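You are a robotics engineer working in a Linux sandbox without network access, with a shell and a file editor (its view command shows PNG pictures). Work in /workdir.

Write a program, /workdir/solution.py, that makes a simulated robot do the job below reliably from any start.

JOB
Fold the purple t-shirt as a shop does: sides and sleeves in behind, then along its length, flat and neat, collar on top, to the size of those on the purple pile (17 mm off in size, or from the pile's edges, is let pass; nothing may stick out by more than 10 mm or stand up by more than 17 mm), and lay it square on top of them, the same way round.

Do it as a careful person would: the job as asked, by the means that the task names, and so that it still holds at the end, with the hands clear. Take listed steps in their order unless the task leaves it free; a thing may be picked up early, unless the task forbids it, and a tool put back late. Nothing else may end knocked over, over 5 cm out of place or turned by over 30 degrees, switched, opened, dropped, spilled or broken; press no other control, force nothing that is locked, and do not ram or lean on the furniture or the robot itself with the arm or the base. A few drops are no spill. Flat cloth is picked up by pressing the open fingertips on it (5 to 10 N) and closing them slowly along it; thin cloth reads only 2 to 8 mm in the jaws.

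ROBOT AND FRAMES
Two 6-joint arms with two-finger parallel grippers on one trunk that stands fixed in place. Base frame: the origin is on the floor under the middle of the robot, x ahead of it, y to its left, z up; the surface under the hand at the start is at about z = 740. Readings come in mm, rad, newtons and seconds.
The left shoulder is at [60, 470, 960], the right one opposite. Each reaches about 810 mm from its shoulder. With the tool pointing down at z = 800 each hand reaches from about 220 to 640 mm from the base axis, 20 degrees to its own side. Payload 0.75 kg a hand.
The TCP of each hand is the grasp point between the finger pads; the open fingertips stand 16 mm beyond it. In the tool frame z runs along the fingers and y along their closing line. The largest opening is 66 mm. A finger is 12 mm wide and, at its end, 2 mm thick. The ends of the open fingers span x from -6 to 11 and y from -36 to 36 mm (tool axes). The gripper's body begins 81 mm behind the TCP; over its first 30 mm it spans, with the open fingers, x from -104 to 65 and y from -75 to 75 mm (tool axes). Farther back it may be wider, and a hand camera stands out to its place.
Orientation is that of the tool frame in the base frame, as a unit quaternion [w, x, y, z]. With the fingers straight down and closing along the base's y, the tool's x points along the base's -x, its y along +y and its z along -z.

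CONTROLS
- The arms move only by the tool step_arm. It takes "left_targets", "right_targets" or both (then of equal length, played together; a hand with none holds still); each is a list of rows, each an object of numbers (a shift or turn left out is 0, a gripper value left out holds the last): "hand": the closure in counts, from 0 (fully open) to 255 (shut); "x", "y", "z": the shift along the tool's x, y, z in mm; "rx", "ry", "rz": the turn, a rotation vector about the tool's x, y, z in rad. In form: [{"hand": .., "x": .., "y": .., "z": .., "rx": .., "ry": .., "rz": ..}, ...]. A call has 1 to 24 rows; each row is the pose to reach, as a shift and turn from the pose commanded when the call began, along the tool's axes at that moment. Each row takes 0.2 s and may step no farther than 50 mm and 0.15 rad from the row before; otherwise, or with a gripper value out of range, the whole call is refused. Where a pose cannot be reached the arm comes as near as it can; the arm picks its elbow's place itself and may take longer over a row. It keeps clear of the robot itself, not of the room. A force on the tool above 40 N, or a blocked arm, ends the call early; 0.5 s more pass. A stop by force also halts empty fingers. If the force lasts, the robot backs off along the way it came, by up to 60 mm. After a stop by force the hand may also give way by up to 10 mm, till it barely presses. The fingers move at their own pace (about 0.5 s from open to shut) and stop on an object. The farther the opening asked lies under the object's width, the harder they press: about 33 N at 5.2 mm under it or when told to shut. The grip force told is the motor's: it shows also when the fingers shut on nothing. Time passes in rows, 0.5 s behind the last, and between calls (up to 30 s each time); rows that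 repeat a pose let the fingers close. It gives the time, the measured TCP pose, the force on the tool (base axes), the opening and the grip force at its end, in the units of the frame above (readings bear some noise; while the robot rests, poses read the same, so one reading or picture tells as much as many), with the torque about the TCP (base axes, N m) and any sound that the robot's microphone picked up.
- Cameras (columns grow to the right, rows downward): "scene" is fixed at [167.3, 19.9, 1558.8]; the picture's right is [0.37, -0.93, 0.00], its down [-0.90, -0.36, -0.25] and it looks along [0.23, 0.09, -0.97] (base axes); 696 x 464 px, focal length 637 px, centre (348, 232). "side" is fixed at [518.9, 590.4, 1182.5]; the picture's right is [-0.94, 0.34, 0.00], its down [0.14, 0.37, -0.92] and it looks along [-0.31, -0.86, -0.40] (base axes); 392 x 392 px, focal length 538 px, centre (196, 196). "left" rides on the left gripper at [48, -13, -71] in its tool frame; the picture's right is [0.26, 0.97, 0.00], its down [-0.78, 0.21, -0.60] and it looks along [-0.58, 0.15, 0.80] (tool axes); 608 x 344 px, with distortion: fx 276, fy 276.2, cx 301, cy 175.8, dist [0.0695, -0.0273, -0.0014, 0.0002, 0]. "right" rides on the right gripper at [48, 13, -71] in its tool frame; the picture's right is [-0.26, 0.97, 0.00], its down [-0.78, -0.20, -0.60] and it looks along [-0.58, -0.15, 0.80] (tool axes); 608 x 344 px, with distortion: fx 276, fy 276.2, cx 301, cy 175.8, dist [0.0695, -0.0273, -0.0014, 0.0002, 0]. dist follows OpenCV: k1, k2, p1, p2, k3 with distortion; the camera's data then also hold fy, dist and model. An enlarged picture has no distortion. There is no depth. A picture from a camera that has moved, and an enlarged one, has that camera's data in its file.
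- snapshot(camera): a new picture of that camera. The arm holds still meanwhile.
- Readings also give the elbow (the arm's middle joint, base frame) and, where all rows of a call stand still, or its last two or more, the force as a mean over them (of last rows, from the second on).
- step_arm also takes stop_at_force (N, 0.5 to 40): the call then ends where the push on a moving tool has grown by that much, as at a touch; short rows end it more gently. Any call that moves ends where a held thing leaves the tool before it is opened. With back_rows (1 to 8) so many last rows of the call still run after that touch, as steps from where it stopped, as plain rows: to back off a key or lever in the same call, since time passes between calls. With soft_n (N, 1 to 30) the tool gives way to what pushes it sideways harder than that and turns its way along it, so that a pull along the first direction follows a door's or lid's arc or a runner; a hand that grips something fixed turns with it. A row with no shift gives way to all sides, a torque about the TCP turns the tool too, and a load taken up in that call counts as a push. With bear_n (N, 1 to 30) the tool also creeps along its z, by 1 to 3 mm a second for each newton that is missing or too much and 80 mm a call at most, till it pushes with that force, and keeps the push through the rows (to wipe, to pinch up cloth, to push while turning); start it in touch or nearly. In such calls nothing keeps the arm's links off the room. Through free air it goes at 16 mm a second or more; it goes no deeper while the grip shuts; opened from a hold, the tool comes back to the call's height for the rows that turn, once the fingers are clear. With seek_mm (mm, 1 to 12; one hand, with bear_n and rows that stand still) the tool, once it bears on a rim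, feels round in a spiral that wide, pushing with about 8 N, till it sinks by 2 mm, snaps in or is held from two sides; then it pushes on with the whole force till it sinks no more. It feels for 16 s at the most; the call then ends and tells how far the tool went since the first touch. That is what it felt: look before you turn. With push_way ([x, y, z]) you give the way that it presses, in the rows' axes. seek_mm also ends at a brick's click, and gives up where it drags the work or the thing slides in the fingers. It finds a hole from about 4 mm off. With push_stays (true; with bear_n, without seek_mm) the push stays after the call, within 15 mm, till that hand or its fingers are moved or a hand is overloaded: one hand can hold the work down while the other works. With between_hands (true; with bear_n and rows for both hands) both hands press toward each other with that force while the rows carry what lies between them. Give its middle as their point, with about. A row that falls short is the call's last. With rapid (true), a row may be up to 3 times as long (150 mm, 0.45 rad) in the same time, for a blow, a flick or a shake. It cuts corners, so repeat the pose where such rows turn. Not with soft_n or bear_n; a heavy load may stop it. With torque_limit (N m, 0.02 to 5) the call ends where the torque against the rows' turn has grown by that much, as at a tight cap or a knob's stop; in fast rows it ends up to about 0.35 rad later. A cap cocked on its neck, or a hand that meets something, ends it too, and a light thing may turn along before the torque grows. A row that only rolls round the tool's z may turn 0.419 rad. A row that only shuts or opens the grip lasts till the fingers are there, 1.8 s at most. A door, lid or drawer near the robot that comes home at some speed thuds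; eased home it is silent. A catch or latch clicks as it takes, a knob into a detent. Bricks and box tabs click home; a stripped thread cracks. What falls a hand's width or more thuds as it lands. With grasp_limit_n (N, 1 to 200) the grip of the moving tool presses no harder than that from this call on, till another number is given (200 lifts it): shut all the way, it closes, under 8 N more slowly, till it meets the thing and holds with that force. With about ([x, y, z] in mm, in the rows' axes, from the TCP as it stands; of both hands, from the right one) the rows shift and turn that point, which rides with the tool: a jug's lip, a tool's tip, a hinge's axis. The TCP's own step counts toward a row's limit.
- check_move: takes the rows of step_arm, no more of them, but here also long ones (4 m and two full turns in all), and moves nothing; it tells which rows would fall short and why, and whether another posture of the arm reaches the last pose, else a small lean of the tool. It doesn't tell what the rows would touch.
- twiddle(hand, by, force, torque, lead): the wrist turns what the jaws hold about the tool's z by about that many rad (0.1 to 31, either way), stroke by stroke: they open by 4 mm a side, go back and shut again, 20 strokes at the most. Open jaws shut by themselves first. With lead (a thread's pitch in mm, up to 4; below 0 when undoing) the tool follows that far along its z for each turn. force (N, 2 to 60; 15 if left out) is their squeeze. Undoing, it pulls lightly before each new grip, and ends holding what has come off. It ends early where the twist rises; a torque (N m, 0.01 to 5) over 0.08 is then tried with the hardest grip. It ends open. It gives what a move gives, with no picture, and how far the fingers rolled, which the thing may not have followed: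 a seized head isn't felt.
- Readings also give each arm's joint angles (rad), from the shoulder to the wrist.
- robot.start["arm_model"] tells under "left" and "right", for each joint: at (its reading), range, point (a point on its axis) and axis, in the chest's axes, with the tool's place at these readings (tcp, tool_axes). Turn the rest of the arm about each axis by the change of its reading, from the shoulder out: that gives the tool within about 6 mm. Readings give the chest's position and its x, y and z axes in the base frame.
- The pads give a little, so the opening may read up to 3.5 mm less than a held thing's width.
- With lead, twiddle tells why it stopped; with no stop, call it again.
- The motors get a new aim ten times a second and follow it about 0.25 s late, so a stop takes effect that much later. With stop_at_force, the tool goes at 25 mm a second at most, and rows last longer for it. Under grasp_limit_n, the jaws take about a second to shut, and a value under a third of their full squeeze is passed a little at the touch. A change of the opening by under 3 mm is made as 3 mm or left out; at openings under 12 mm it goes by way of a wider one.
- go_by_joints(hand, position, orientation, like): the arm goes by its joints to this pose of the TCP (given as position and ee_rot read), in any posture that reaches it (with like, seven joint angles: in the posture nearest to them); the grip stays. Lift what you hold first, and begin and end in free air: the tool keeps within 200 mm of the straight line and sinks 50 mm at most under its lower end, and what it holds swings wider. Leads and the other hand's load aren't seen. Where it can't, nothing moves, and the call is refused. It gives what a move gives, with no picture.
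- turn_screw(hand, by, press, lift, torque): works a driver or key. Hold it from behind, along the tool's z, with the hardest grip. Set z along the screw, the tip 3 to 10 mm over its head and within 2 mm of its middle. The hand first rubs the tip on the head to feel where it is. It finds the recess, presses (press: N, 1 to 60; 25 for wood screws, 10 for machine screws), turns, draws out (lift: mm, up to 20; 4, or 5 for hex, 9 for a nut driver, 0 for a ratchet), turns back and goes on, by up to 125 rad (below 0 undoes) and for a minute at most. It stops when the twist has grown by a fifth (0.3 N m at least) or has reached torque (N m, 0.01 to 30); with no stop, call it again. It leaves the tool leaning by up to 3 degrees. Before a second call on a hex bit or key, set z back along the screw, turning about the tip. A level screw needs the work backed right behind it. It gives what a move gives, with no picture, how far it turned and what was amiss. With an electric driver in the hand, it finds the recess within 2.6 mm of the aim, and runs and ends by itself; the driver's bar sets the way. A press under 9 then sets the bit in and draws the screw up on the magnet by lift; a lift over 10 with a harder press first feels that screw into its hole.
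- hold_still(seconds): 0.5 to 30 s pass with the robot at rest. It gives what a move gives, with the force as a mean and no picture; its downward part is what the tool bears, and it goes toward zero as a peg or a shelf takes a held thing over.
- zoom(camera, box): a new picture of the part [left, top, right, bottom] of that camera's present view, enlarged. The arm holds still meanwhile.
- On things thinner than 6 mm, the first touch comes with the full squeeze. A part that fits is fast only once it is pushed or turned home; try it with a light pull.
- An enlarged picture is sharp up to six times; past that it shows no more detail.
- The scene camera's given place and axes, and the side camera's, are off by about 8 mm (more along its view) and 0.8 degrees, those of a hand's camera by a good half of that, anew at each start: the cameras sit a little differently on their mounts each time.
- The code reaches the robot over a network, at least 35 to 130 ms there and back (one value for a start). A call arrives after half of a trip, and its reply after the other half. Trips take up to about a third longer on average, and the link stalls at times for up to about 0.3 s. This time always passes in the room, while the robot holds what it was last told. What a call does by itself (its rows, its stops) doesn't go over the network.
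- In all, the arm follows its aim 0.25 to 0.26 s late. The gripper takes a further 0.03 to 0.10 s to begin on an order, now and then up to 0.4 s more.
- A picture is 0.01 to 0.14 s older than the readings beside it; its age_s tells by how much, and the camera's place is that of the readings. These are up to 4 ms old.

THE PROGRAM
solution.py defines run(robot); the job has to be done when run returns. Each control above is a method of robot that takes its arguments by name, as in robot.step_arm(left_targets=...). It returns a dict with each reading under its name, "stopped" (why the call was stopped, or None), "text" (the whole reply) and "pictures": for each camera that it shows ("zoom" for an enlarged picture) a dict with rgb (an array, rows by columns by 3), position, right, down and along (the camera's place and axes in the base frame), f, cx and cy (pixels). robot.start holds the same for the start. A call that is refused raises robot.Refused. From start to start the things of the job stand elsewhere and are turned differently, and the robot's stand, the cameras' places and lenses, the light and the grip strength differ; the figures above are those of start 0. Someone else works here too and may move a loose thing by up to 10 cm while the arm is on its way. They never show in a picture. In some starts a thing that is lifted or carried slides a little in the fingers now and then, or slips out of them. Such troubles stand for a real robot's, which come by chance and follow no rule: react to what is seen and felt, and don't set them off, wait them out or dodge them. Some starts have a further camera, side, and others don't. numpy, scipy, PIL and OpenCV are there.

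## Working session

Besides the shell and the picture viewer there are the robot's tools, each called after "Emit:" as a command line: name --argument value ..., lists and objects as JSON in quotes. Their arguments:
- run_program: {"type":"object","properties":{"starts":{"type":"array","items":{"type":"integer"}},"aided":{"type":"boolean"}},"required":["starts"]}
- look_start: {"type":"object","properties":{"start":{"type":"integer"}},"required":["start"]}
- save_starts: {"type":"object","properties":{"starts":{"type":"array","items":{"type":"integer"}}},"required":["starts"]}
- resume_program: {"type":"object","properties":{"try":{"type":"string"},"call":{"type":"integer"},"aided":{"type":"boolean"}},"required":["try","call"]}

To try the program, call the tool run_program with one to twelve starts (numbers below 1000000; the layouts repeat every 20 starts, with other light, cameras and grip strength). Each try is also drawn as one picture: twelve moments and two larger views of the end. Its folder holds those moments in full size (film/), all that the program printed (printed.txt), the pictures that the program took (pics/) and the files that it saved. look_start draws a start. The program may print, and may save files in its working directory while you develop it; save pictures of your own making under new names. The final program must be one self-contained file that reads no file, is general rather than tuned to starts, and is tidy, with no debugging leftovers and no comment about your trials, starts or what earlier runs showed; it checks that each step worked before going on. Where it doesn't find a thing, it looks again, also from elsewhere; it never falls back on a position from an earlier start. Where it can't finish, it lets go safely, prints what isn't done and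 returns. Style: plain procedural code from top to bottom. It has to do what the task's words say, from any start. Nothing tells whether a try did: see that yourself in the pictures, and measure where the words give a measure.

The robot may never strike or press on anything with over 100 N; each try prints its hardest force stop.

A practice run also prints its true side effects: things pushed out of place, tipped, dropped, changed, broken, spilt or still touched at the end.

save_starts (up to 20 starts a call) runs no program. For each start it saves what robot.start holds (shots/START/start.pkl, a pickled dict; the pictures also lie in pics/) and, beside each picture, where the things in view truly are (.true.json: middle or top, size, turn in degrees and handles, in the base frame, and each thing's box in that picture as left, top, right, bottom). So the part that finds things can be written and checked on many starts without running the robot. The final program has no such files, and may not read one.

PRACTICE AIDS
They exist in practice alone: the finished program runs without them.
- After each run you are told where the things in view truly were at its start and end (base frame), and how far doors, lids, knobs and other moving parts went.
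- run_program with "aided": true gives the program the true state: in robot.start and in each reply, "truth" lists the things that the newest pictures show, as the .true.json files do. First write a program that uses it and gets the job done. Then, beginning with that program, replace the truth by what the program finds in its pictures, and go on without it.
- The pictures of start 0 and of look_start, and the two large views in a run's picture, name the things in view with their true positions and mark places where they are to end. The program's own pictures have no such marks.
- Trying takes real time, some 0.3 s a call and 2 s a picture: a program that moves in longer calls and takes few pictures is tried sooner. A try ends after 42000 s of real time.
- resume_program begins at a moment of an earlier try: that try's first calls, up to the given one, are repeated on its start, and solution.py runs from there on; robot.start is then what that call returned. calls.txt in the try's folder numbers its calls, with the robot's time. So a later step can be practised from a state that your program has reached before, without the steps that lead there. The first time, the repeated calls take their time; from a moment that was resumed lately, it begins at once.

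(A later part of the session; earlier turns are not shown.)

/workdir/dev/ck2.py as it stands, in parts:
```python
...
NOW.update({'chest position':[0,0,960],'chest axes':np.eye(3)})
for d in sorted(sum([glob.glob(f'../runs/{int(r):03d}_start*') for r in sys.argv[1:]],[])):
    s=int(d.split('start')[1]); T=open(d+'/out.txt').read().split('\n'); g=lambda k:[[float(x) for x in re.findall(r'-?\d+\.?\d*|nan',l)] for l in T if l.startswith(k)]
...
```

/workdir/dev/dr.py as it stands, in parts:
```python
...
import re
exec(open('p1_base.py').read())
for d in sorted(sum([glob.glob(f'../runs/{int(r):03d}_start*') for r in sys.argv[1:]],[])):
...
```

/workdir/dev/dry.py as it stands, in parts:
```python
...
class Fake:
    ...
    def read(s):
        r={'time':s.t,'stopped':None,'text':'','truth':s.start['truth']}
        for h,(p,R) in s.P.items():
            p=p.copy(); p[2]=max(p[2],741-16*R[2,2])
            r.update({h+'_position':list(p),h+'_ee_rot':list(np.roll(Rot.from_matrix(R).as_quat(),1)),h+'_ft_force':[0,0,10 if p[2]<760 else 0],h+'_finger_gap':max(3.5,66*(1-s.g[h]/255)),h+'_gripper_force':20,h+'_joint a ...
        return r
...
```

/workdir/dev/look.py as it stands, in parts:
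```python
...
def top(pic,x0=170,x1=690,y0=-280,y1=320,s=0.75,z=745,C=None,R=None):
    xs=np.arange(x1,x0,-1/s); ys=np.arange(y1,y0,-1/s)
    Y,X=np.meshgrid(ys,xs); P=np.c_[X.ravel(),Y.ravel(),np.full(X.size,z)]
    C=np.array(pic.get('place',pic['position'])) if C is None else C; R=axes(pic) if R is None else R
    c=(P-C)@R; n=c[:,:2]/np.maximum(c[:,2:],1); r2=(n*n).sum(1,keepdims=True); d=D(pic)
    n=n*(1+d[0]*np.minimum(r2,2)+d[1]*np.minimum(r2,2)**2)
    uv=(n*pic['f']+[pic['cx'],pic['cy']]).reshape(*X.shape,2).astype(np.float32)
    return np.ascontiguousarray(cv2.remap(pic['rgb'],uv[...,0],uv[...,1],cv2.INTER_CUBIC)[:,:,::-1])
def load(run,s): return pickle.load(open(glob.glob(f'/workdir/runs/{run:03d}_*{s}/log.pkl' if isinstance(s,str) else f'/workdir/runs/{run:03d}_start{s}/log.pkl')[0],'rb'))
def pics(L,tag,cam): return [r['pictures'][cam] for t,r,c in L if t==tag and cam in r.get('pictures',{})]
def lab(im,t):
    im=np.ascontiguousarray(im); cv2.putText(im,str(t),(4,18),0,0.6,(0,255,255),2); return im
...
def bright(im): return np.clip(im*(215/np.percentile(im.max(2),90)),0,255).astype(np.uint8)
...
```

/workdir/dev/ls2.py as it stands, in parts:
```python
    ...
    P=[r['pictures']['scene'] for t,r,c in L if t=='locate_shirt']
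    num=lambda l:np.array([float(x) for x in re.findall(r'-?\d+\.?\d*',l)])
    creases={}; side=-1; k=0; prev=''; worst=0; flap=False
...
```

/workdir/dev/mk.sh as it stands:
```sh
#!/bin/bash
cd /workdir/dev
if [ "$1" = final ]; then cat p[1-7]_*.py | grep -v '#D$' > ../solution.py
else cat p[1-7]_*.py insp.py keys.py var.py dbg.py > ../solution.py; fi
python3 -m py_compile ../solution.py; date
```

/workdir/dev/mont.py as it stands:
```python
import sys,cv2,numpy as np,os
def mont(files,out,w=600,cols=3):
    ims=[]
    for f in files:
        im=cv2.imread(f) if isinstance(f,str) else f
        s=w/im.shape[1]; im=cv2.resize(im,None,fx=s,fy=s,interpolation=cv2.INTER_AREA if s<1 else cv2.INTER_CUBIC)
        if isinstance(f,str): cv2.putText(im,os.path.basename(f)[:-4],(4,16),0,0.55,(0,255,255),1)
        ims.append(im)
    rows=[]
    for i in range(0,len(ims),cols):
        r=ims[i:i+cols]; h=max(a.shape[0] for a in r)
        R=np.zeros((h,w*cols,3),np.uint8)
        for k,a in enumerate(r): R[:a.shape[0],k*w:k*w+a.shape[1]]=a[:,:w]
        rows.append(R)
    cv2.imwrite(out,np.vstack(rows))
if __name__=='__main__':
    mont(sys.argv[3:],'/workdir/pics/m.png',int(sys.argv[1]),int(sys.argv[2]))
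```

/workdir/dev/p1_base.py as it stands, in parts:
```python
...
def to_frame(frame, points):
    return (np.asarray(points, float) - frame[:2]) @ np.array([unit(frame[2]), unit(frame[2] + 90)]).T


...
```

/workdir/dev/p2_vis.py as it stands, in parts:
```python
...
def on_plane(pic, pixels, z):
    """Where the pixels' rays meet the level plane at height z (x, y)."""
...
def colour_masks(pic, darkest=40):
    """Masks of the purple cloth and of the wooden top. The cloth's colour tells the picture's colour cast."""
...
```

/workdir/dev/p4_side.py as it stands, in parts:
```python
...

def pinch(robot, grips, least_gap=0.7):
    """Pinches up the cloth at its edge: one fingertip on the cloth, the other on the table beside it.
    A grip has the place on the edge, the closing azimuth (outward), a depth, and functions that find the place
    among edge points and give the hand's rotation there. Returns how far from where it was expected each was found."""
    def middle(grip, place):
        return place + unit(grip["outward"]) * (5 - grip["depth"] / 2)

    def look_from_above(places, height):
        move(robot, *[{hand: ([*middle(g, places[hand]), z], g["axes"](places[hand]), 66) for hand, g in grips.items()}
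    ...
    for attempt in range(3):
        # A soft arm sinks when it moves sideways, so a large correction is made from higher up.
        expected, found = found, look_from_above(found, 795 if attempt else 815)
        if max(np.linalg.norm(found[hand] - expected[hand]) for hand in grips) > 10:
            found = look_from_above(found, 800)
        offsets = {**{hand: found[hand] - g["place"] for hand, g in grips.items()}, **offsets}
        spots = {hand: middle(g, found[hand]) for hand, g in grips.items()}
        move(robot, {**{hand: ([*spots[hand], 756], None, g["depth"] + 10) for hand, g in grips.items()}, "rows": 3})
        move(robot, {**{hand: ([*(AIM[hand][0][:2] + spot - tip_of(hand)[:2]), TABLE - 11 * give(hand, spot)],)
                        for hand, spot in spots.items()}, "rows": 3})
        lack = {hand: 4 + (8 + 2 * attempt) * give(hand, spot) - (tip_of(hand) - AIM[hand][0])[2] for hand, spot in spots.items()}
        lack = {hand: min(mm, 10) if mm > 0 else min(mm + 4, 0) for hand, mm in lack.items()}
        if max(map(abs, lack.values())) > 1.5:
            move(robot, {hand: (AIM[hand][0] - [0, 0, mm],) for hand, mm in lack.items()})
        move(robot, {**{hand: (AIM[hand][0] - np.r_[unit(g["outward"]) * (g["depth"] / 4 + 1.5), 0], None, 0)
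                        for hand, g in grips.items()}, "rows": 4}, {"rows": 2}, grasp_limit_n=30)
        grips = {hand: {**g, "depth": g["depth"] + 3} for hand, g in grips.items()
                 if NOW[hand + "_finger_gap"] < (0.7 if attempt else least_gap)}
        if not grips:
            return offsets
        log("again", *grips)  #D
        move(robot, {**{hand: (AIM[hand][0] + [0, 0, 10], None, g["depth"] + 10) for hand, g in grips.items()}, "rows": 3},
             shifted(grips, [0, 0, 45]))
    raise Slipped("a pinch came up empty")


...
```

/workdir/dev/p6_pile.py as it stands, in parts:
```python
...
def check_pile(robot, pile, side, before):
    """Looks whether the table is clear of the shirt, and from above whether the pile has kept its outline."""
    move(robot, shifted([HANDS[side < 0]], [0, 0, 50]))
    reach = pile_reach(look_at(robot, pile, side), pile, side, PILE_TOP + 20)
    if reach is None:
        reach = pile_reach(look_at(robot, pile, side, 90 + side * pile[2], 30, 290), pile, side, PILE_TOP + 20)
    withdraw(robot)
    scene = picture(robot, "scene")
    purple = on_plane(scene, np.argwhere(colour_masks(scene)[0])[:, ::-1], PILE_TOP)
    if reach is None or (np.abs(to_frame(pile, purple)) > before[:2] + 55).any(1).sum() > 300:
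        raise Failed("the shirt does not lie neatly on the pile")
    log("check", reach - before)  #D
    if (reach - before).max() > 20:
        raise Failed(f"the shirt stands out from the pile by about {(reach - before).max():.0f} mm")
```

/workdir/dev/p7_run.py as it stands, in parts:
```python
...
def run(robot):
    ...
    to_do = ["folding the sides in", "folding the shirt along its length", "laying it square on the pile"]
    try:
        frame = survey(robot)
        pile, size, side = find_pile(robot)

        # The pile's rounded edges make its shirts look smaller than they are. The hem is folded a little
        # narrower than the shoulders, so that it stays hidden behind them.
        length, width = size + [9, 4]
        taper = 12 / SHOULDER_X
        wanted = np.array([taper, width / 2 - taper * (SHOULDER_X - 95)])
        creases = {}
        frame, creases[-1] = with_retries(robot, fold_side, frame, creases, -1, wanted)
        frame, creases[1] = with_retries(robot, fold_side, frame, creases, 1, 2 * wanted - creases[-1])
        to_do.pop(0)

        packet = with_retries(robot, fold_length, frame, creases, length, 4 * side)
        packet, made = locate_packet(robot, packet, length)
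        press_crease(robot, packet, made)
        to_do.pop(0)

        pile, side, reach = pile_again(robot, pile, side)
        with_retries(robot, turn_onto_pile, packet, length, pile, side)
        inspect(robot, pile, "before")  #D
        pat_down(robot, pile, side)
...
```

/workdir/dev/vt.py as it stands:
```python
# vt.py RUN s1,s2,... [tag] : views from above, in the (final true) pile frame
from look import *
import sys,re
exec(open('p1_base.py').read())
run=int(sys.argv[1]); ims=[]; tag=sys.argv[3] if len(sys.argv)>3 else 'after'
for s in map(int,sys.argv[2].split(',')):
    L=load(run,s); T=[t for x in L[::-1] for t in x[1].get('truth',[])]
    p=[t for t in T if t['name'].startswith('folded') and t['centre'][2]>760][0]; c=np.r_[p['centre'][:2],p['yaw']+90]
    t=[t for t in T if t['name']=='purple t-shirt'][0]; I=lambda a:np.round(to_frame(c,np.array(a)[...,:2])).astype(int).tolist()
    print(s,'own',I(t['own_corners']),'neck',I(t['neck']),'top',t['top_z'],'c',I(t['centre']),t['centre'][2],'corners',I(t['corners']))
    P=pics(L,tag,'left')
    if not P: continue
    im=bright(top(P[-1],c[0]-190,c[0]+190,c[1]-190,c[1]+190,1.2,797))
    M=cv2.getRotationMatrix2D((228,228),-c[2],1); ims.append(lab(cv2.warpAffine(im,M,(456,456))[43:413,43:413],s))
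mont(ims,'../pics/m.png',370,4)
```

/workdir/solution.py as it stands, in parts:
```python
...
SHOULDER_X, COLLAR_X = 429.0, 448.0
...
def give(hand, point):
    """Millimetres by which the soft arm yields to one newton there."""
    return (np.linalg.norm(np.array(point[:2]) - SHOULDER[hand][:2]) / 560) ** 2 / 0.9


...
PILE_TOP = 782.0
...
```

```bash
cd /workdir/dev; TAG=after python3 ev.py 48 2>&1 | tail -16; python3 vt.py 48 202,203,206,208,217,221,225,230,232,234,236,238 after; grep -H "^check" ../runs/048*/out.txt | cut -c13-
```

```text
Traceback (most recent call last):
  File "/workdir/dev/ev.py", line 45, in <module>
    R=rows(sys.argv[1:],os.environ.get('TAG'))
  File "/workdir/dev/ev.py", line 20, in rows
    p=[x for x in tr if x['name'].startswith('folded') and x['centre'][2]>760][0]; pile=np.r_[p['centre'][:2],p['yaw']+90]
      ~~~~~~~~~~~~~~~~~~~~~~~~~~~~~~~~~~~~~~~~~~~~~~~~~~~~~~~~~~~~~~~~~~~~~~~~^^^
IndexError: list index out of range
202 own [[80, 47], [40, -31], [36, 53], [29, -47]] neck [81, 6] top 813.0 c [-13, 3] 792.0 corners [[109, 85], [-106, 100], [-119, -79], [94, -85]]
203 own [[75, 45], [41, -19], [30, 55], [12, -58]] neck [97, 0] top 811.0 c [-21, -3] 792.0 corners [[-117, 89], [-125, -82], [85, -97], [92, 88]]
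206 own [[95, 73], [73, -28], [31, 41], [24, -55]] neck [96, -3] top 812.0 c [-11, -11] 793.0 corners [[84, 99], [-106, 75], [-106, -99], [92, -102]]
208 own [[83, 41], [72, -30], [26, 38], [34, -49]] neck [92, 8] top 813.0 c [-10, -5] 794.0 corners [[91, 96], [-105, 83], [-103, -101], [91, -96]]
217 own [[92, 44], [70, -29], [38, 51], [7, -39]] neck [99, 10] top 817.0 c [-14, -1] 793.0 corners [[-103, 92], [-115, -77], [84, -88], [98, 89]]
221 own [[85, 46], [60, -28], [40, 36], [30, -56]] neck [83, 5] top 813.0 c [-9, -4] 793.0 corners [[101, 89], [-106, 91], [-105, -92], [90, -100]]
225 own [[84, 46], [65, -37], [43, 38], [28, -51]] neck [101, -3] top 812.0 c [-10, -2] 792.0 corners [[-103, 98], [-114, -81], [88, -104], [103, 88]]
230 own [[74, 32], [49, -29], [40, 41], [22, -44]] neck [106, -2] top 812.0 c [-11, 2] 793.0 corners [[104, 90], [-104, 97], [-118, -74], [91, -100]]
232 own [[101, 46], [82, -48], [34, 41], [24, -64]] neck [99, -6] top 811.0 c [-9, -14] 792.0 corners [[-105, 76], [-114, -96], [90, -102], [93, 83]]
234 own [[89, 37], [50, -27], [53, 52], [44, -30]] neck [84, 18] top 817.0 c [-1, 1] 794.0 corners [[103, 100], [-101, 84], [-99, -89], [101, -81]]
236 own [[88, 35], [81, -32], [34, 50], [28, -63]] neck [94, 5] top 809.0 c [-9, -6] 793.0 corners [[90, 94], [-113, 68], [-106, -95], [96, -89]]
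238 own [[82, 35], [68, -37], [35, 40], [34, -45]] neck [103, 16] top 816.0 c [-8, -1] 793.0 corners [[94, 103], [-112, 83], [-101, -94], [91, -90]]
start202/out.txt:check [1.4, 9.4, 11.4, 5.3]
start203/out.txt:check [-5.1, 0.2, 7.0, 9.9]
start206/out.txt:check [-6.7, 1.6, 1.3, 12.3]
start208/out.txt:check [-2.3, 1.7, -1.5, 8.7]
start217/out.txt:check [-4.6, 4.3, 3.5, 9.5]
start221/out.txt:check [-0.9, 3.5, -9.9, 11.2]
start225/out.txt:check [1.3, 5.1, -0.6, 10.9]
start230/out.txt:check [4.7, 7.0, -18.9, 5.4]
start232/out.txt:check [-3.1, 2.3, -0.1, 8.1]
start238/out.txt:check [-1.6, 9.4, -2.4, 5.8]
```

View /workdir/pics/m.png

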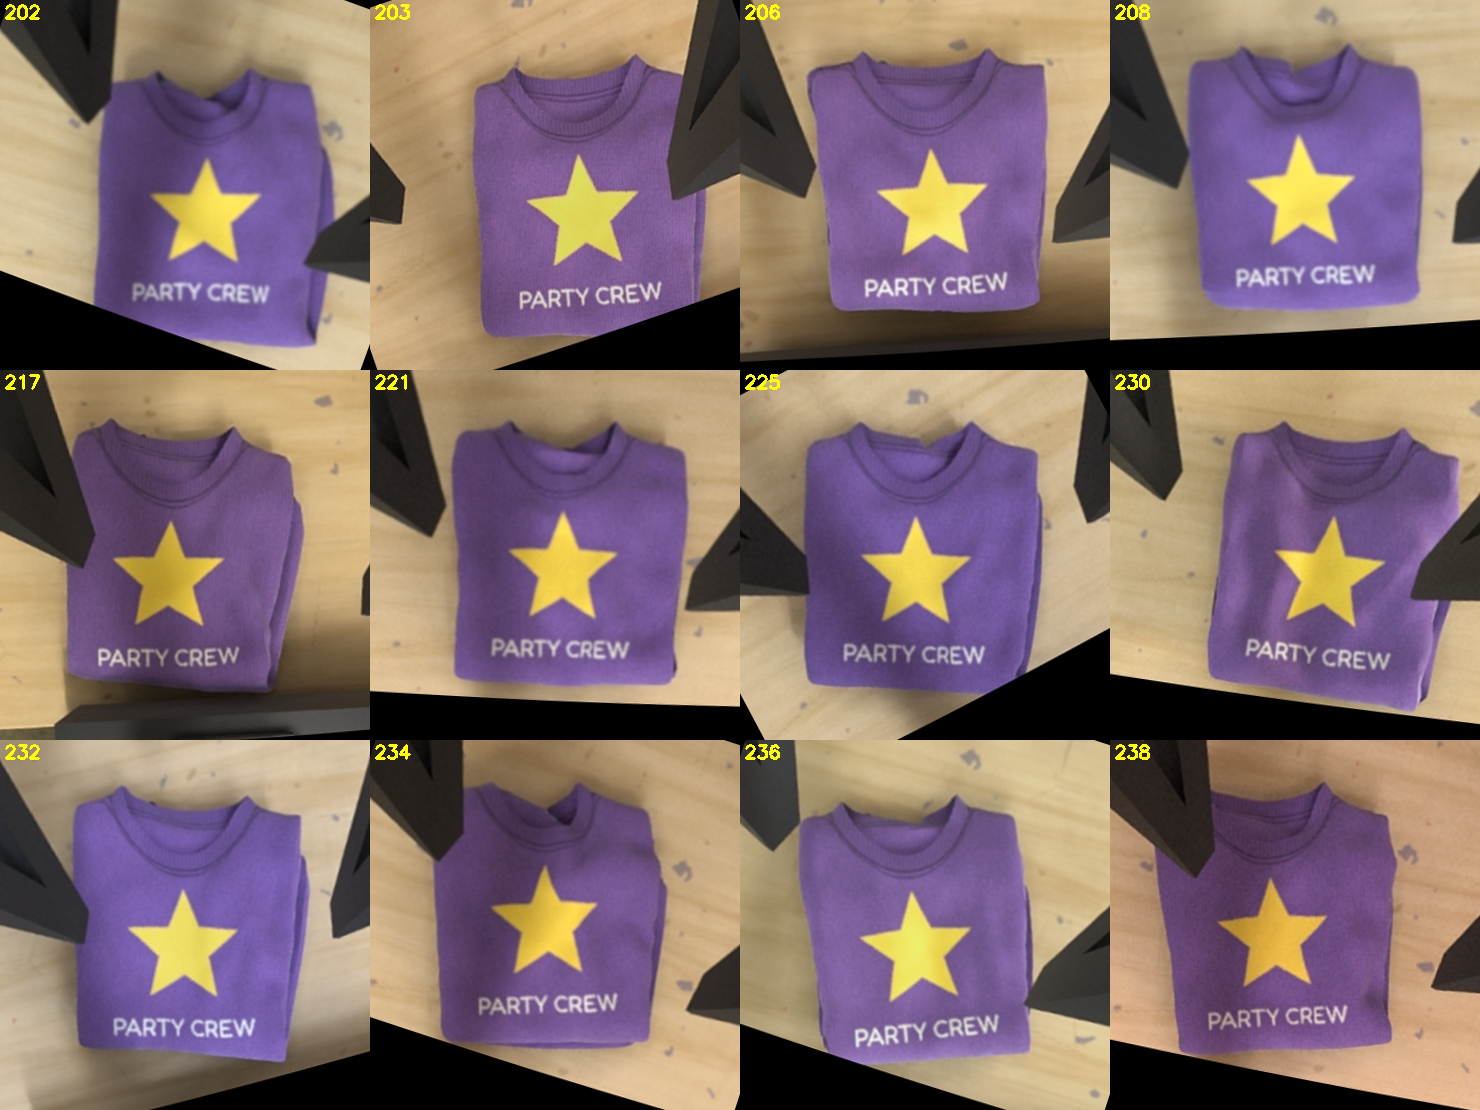

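```bash
cd /workdir/dev; grep -n -B12 -A8 "STOP" ../runs/048_start203/out.txt | cut -c1-330 | head -50; python3 - <<'E'
from look import *
for f in ('p1_base','p2_vis'): exec(open(f+'.py').read())
for s in (234,236):
    L=load(48,s); p=[r['pictures']['scene'] for t,r,c in L if 'scene' in r.get('pictures',{})][-1]
    P=on_plane(p,np.argwhere(colour_masks(p)[0])[:,::-1],782); print(s,len(P),(P[:,1]<200).sum(),np.round(P[P[:,1]<200].mean(0)))
ims=[]
for s in (202,217,232,206,221,238):
    L=load(48,s)
    for tag in ('packet','under','scooped'):
        p=pics(L,tag,'scene')[-1]; ims.append(lab(bright(top(p,250,530,-130,150,1.1,755)),f'{s} {tag}'))
mont(ims,'../pics/m.png',260,6)
E
```

```text
81-shirt [232.0, 17.3, -0.8]
82-#side own [[244.0, -2.0], [248.0, 28.0], [579.0, -48.0], [570.0, 62.0]] neck [662.0, 10.0, 742.0] top 762.0 c [462.0, 13.0, 746.0] corners [[659.0, 100.0], [233.0, 93.0], [231.0, -65.0], [650.0, -81.0]]
83-folded [78.0, 86.4, 94.8] [77.4, 86.2, 95.0]
84-shirt [231.7, 17.1, -0.8]
85-strip [231.6, 13.0, -0.1] [164.7, 175.6, 186.4] 0.5
86-  t=84.5 pinch>look_from_above | l [244.0, 63.4, 772.5] e=[-0.3, 1.3, 4.5] F=[-5, 7, 5] g=66.0 | r [246.2, -38.5, 773.9] e=[2.1, -2.3, 5.9] F=[-1, 0, 5] g=66.0
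87-hem 1.0 4.8 65.7 56.1
88-hem -1.0 2.3 61.4 56.1
89-  t=85.7 pinch>look_from_above | l [250.6, 68.7, 775.9] e=[1.5, -3.0, 7.9] F=[1, -1, 5] g=66.0 | r [249.9, -41.2, 772.8] e=[3.4, 0.3, 4.8] F=[0, -1, 4] g=66.0
90-hem 1.0 4.6 64.4 56.1
91-hem -1.0 1.8 61.4 56.1
92-  t=87.0 fold_length>pinch | l [248.0, 70.7, 760.4] e=[-0.9, 0.4, 4.4] F=[-6, 6, 6] g=48.0 | r [249.9, -40.0, 762.7] e=[3.9, 1.4, 6.7] F=[2, 0, 5] g=48.0
93:  t=88.5 fold_length>pinch | l [250.5, 67.9, 751.3] e=[0.7, -2.1, 17.9] F=[2, -1, 0] g=48.0 | r [248.3, -36.7, 746.6] e=[6.3, 6.1, 14.1] F=[-2, -3, 2] g=48.0 STOP stopped in row 3 (left hand): the force on the tool passed its limit at 40 N (the readings
94:  t=89.9 fold_length>pinch | l [251.9, 67.0, 751.4] e=[2.2, -2.9, 18.1] F=[2, -2, 0] g=48.2 | r [248.4, -36.4, 746.4] e=[6.4, 6.5, 13.9] F=[0, 0, 2] g=48.0 STOP stopped in row 2 (left hand): the force on the tool passed its limit at 41 N (the readings
95-  t=90.7 fold_length>pinch | l [253.2, 66.9, 751.5] e=[3.4, -3.1, 18.1] F=[-6, 16, 31] g=49.0 | r [248.4, -36.3, 746.1] e=[6.4, 6.6, 13.6] F=[-6, -9, 18] g=48.0
96-  t=91.5 fold_length>pinch | l [253.2, 67.0, 751.3] e=[3.4, -3.0, 13.4] F=[-4, 11, 22] g=48.8 | r [248.4, -36.2, 746.1] e=[6.4, 6.7, 13.6] F=[-5, -8, 17] g=48.0
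97-  t=93.2 fold_length>pinch | l [262.1, 57.5, 752.1] e=[2.8, -7.0, 14.2] F=[-8, 8, 19] g=4.2 | r [258.8, -28.3, 747.5] e=[7.3, 9.1, 15.0] F=[0, 0, 14] g=3.5
98-held [25.3, 36.3] [25.0, -36.0] [4.6, 8.3] [1.8, -5.3]
99-  t=95.4 with_retries>fold_length | l [235.4, 62.8, 874.2] e=[0.0, 1.8, -6.4] F=[6, -10, -5] g=4.0 | r [234.6, -32.5, 874.2] e=[1.3, 0.2, -6.4] F=[5, 11, -4] g=3.5
100-  t=96.6 with_retries>fold_length | l [153.7, 62.9, 885.0] e=[0.4, 1.7, -5.6] F=[4, -12, -3] g=4.0 | r [152.3, -29.8, 883.8] e=[1.1, 2.8, -6.8] F=[3, 11, -3] g=3.5
101-#drawn own [[144.0, 5.0], [140.0, 14.0], [414.0, -52.0], [405.0, 60.0]] neck [497.0, 7.0, 742.0] top 913.0 c [308.0, 11.0, 779.0] corners [[144.0, 81.0], [139.0, -48.0], [485.0, -84.0], [494.0, 96.0]]
102-drawn [232.1, 14.8, -2.2] 277.5 265.7 698.0
234 5207 935 [ 390. -464.]
236 9120 635 [ 358. -477.]
```

View /workdir/pics/m.png

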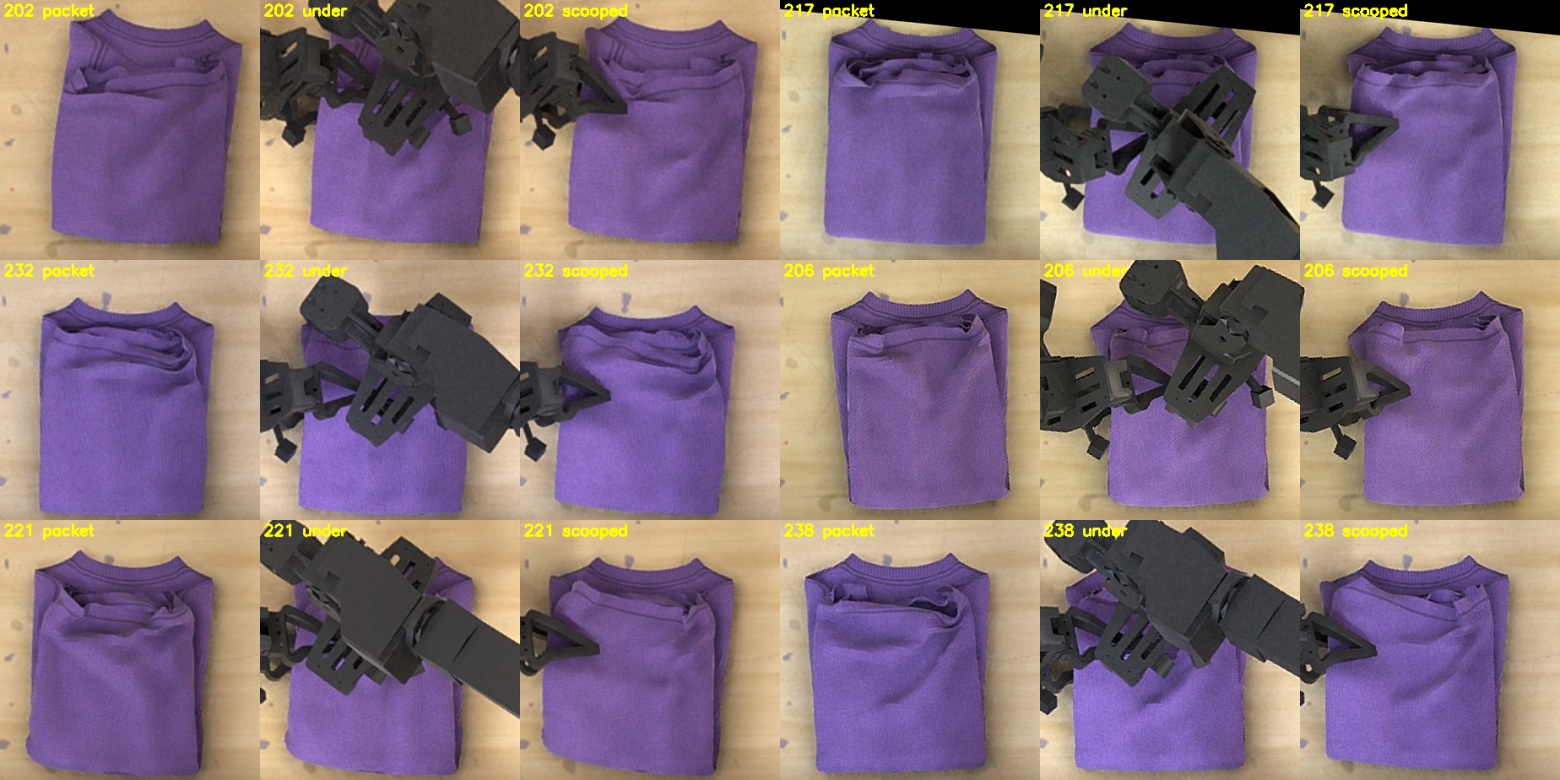

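```bash
cd /workdir/dev; cat > hp.py <<'E'
from look import *
import re
exec(open('p1_base.py').read())
np.set_printoptions(suppress=True,linewidth=220,precision=0)
num=lambda l:np.array([float(x) for x in re.findall(r'-?\d+\.?\d*',l)])
for d in sorted(sum([glob.glob(f'../runs/{int(r):03d}_start*') for r in sys.argv[1:]],[])):
    T=open(d+'/out.txt').read().split('\n'); o=[]
    for who in ('fold_side>pinch','fold_length>pinch'):
        idx=[i for i,l in enumerate(T) if who in l and who not in T[i-1]]
        for i in idx:
            v=num(T[i+1].split(who)[1].split('STOP')[0])
            if len(v)>=20: o.append(f'z {v[2]:.0f},{v[12]:.0f} F {v[8]:.0f},{v[18]:.0f}')
    pk=[l for l in T if l.startswith('#packet')]; f=[l for l in T if l.startswith('packet')]
    if pk:
        v=num(pk[-1]); fr=num(f[-1])[:3]; C=v[15:23].reshape(4,2); S=C[np.argsort(C[:,0])]; 
        mid=lambda P:P.mean(0); fr=np.r_[mid(S[2:]),fr[2]]
        h=to_frame(fr,v[:4].reshape(2,2)); o.append(f'hem {h[:,1]} mid {h[:,1].mean():.0f} x {h[:,0]} crease mid {to_frame(fr,mid(S[:2]))[1]:.0f}')
    print(d[8:].replace('_start',':'),' | '.join(o))
E
python3 hp.py 39 48
```

```text
039:200 z 740,742 F 12,18 | z 742,741 F 13,14 | z 742,741 F 10,6 | hem [-15.  38.] mid 12 x [-5. -9.] crease mid -2
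039:202 z 745,741 F 23,11 | z 744,740 F 12,11 | z 751,741 F 24,8 | hem [-25.  22.] mid -2 x [-22. -43.] crease mid -6
039:203 z 744,743 F 14,12 | z 745,742 F 14,14 | z 751,746 F 26,16 | hem [-11.  33.] mid 11 x [-16. -33.] crease mid -0Traceback (most recent call last):
  File "/workdir/dev/hp.py", line 11, in <module>
    v=num(T[i+1].split(who)[1].split('STOP')[0])
          ~~~~~~~~~~~~~~~~~^^^
IndexError: list index out of range
```

```bash
cd /workdir/dev; sed -i 's/if who in l and who not in T\[i-1\]\]/if who in l and who not in T[i-1] and who in T[i+1]]/' hp.py; python3 hp.py 39 48
```

```text
039:200 z 740,742 F 12,18 | z 742,741 F 13,14 | z 742,741 F 10,6 | hem [-15.  38.] mid 12 x [-5. -9.] crease mid -2
039:202 z 745,741 F 23,11 | z 744,740 F 12,11 | z 751,741 F 24,8 | hem [-25.  22.] mid -2 x [-22. -43.] crease mid -6
039:203 z 744,743 F 14,12 | z 745,742 F 14,14 | z 751,746 F 26,16 | hem [-11.  33.] mid 11 x [-16. -33.] crease mid -0
039:204 z 737,744 F 10,14 | z 740,742 F 14,14 | z 739,743 F 4,10 | hem [-17.  34.] mid 9 x [ 3. 14.] crease mid 1
039:206 z 743,742 F 16,11 | z 743,742 F 10,13 | z 744,740 F 9,8 | hem [-10.  33.] mid 11 x [14. 10.] crease mid -0
039:207 z 742,744 F 15,15 | z 744,744 F 14,15 | z 747,747 F 16,16 | hem [-13.  22.] mid 4 x [ -3. -14.] crease mid 1
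039:208 z 743,744 F 17,13
039:209 z 741,744 F 14,14 | z 744,740 F 15,13 | z 745,743 F 15,11 | hem [-15.  52.] mid 18 x [-10. -20.] crease mid -0
039:211 z 744,743 F 24,14 | z 744,738 F 15,11 | z 749,741 F 22,8 | hem [-19.  20.] mid 0 x [ -9. -25.] crease mid 4
039:213 z 742,744 F 14,14 | z 742,742 F 12,14 | z 744,745 F 14,12 | hem [-7. 40.] mid 17 x [-13.  -3.] crease mid 1
039:215 z 740,741 F 16,11 | z 745,739 F 16,11 | z 746,740 F 14,8 | hem [-20.  36.] mid 8 x [-14. -28.] crease mid 1
039:217 z 745,742 F 17,11 | z 745,741 F 13,11 | z 745,742 F 15,9 | hem [-17.  21.] mid 2 x [ 5. -7.] crease mid -1
048:202 z 745,740 F 23,12 | z 744,740 F 13,13 | z 751,741 F 25,9 | hem [-36.  25.] mid -5 x [-30. -66.] crease mid -5
048:203 z 744,743 F 17,15 | z 745,742 F 14,15 | z 751,747 F 0,2 | hem [-20.   8.] mid -6 x [-32. -49.] crease mid -2
048:206 z 743,742 F 16,13 | z 742,742 F 14,13 | z 744,740 F 9,6 | hem [-12.  17.] mid 3 x [-16. -25.] crease mid -1
048:208 z 743,743 F 17,12 | z 743,742 F 11,13 | z 745,743 F 12,10 | hem [-14.  24.] mid 5 x [-18. -24.] crease mid 4
048:217 z 745,742 F 17,11 | z 743,741 F 17,11 | z 745,742 F 15,9 | hem [-16.  20.] mid 2 x [-15. -28.] crease mid -1
048:221 z 740,742 F 11,10 | z 743,740 F 15,13 | z 745,742 F 15,9 | hem [-22.  13.] mid -5 x [-25. -28.] crease mid -5
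048:225 z 743,741 F 15,12 | z 742,738 F 12,11 | z 744,741 F 12,11 | hem [-17.  20.] mid 1 x [-34. -34.] crease mid -4
048:230 z 744,743 F 15,13 | z 744,742 F 14,16 | z 750,744 F 19,11 | hem [-26.  19.] mid -3 x [-36. -50.] crease mid -7
048:232 z 742,741 F 15,12 | z 742,739 F 14,12 | z 742,742 F 10,6 | hem [-19.  23.] mid 2 x [-15. -21.] crease mid -1
048:234 z 740,744 F 14,15 | z 742,744 F 12,15 | z 742,749 F 9,20 | hem [-11.  39.] mid 14 x [-37. -30.] crease mid 5
048:236 z 741,741 F 13,17 | z 742,738 F 10,10 | z 743,740 F 8,4 | hem [-17.  22.] mid 3 x [-13. -24.] crease mid 4
048:238 z 740,743 F 15,12 | z 741,745 F 12,17 | z 741,745 F 7,12 | hem [-10.  43.] mid 17 x [-29. -11.] crease mid -1
```

```bash
cd /workdir/dev; mkdir -p old048; cp p[1-7]_*.py old048/; python3 - <<'E'
def sub(f,*pairs):
    s=open(f).read()
    for a,b in pairs:
        assert s.count(a)==1,(f,a,s.count(a))
        s=s.replace(a,b)
    open(f,'w').write(s)
sub('p4_side.py',('def pinch(robot, grips, least_gap=0.7):','def pinch(robot, grips, thickness=0.7):'),
('TABLE - 11 * give(hand, spot)],)','TABLE + thickness - 11 * give(hand, spot)],)'),
('(0.7 if attempt else least_gap)','(0.7 if attempt else thickness)'))
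sub('p7_run.py',('taper = 12 / SHOULDER_X','taper = 14 / SHOULDER_X'),('length, 4 * side)','length, -4 * side)'))
sub('p6_pile.py',('''    purple = on_plane(scene, np.argwhere(colour_masks(scene)[0])[:, ::-1], PILE_TOP)
    if reach is None or (np.abs(to_frame(pile, purple)) > before[:2] + 55).any(1).sum() > 300:
''','''    purple = np.abs(to_frame(pile, on_plane(scene, np.argwhere(colour_masks(scene)[0])[:, ::-1], PILE_TOP)))
    beside = (purple > before[:2] + 55).any(1) & (np.linalg.norm(purple, axis=1) < 550)
    if reach is None or beside.sum() > 300:
'''))
E
./mk.sh final; wc -l ../solution.py; awk 'length>120{print FILENAME": "FNR": "length}' ../solution.py; grep -n "log(\|mark(\|state(\|inspect\|traceback\|V(\|trace(" ../solution.py; python3 -m pyflakes ../solution.py 2>&1 | head
```

```text
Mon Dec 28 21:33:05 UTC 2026
1178 ../solution.py
../solution.py: 95: 122
../solution.py: 220: 123
../solution.py: 515: 124
../solution.py: 618: 123
../solution.py: 620: 130
../solution.py: 630: 123
../solution.py: 661: 128
91:    purple = (np.log(b / g) > 0.17) & (r > g) & (b > 45)
95:    wood = (np.log(r / b) > np.where(r > 70, 0.15, 0.3)) & (np.log(g / b) > np.where(r > 110, 0.02, 0.08)) & (r > darkest)
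python3.13: No module named pyflakes
```

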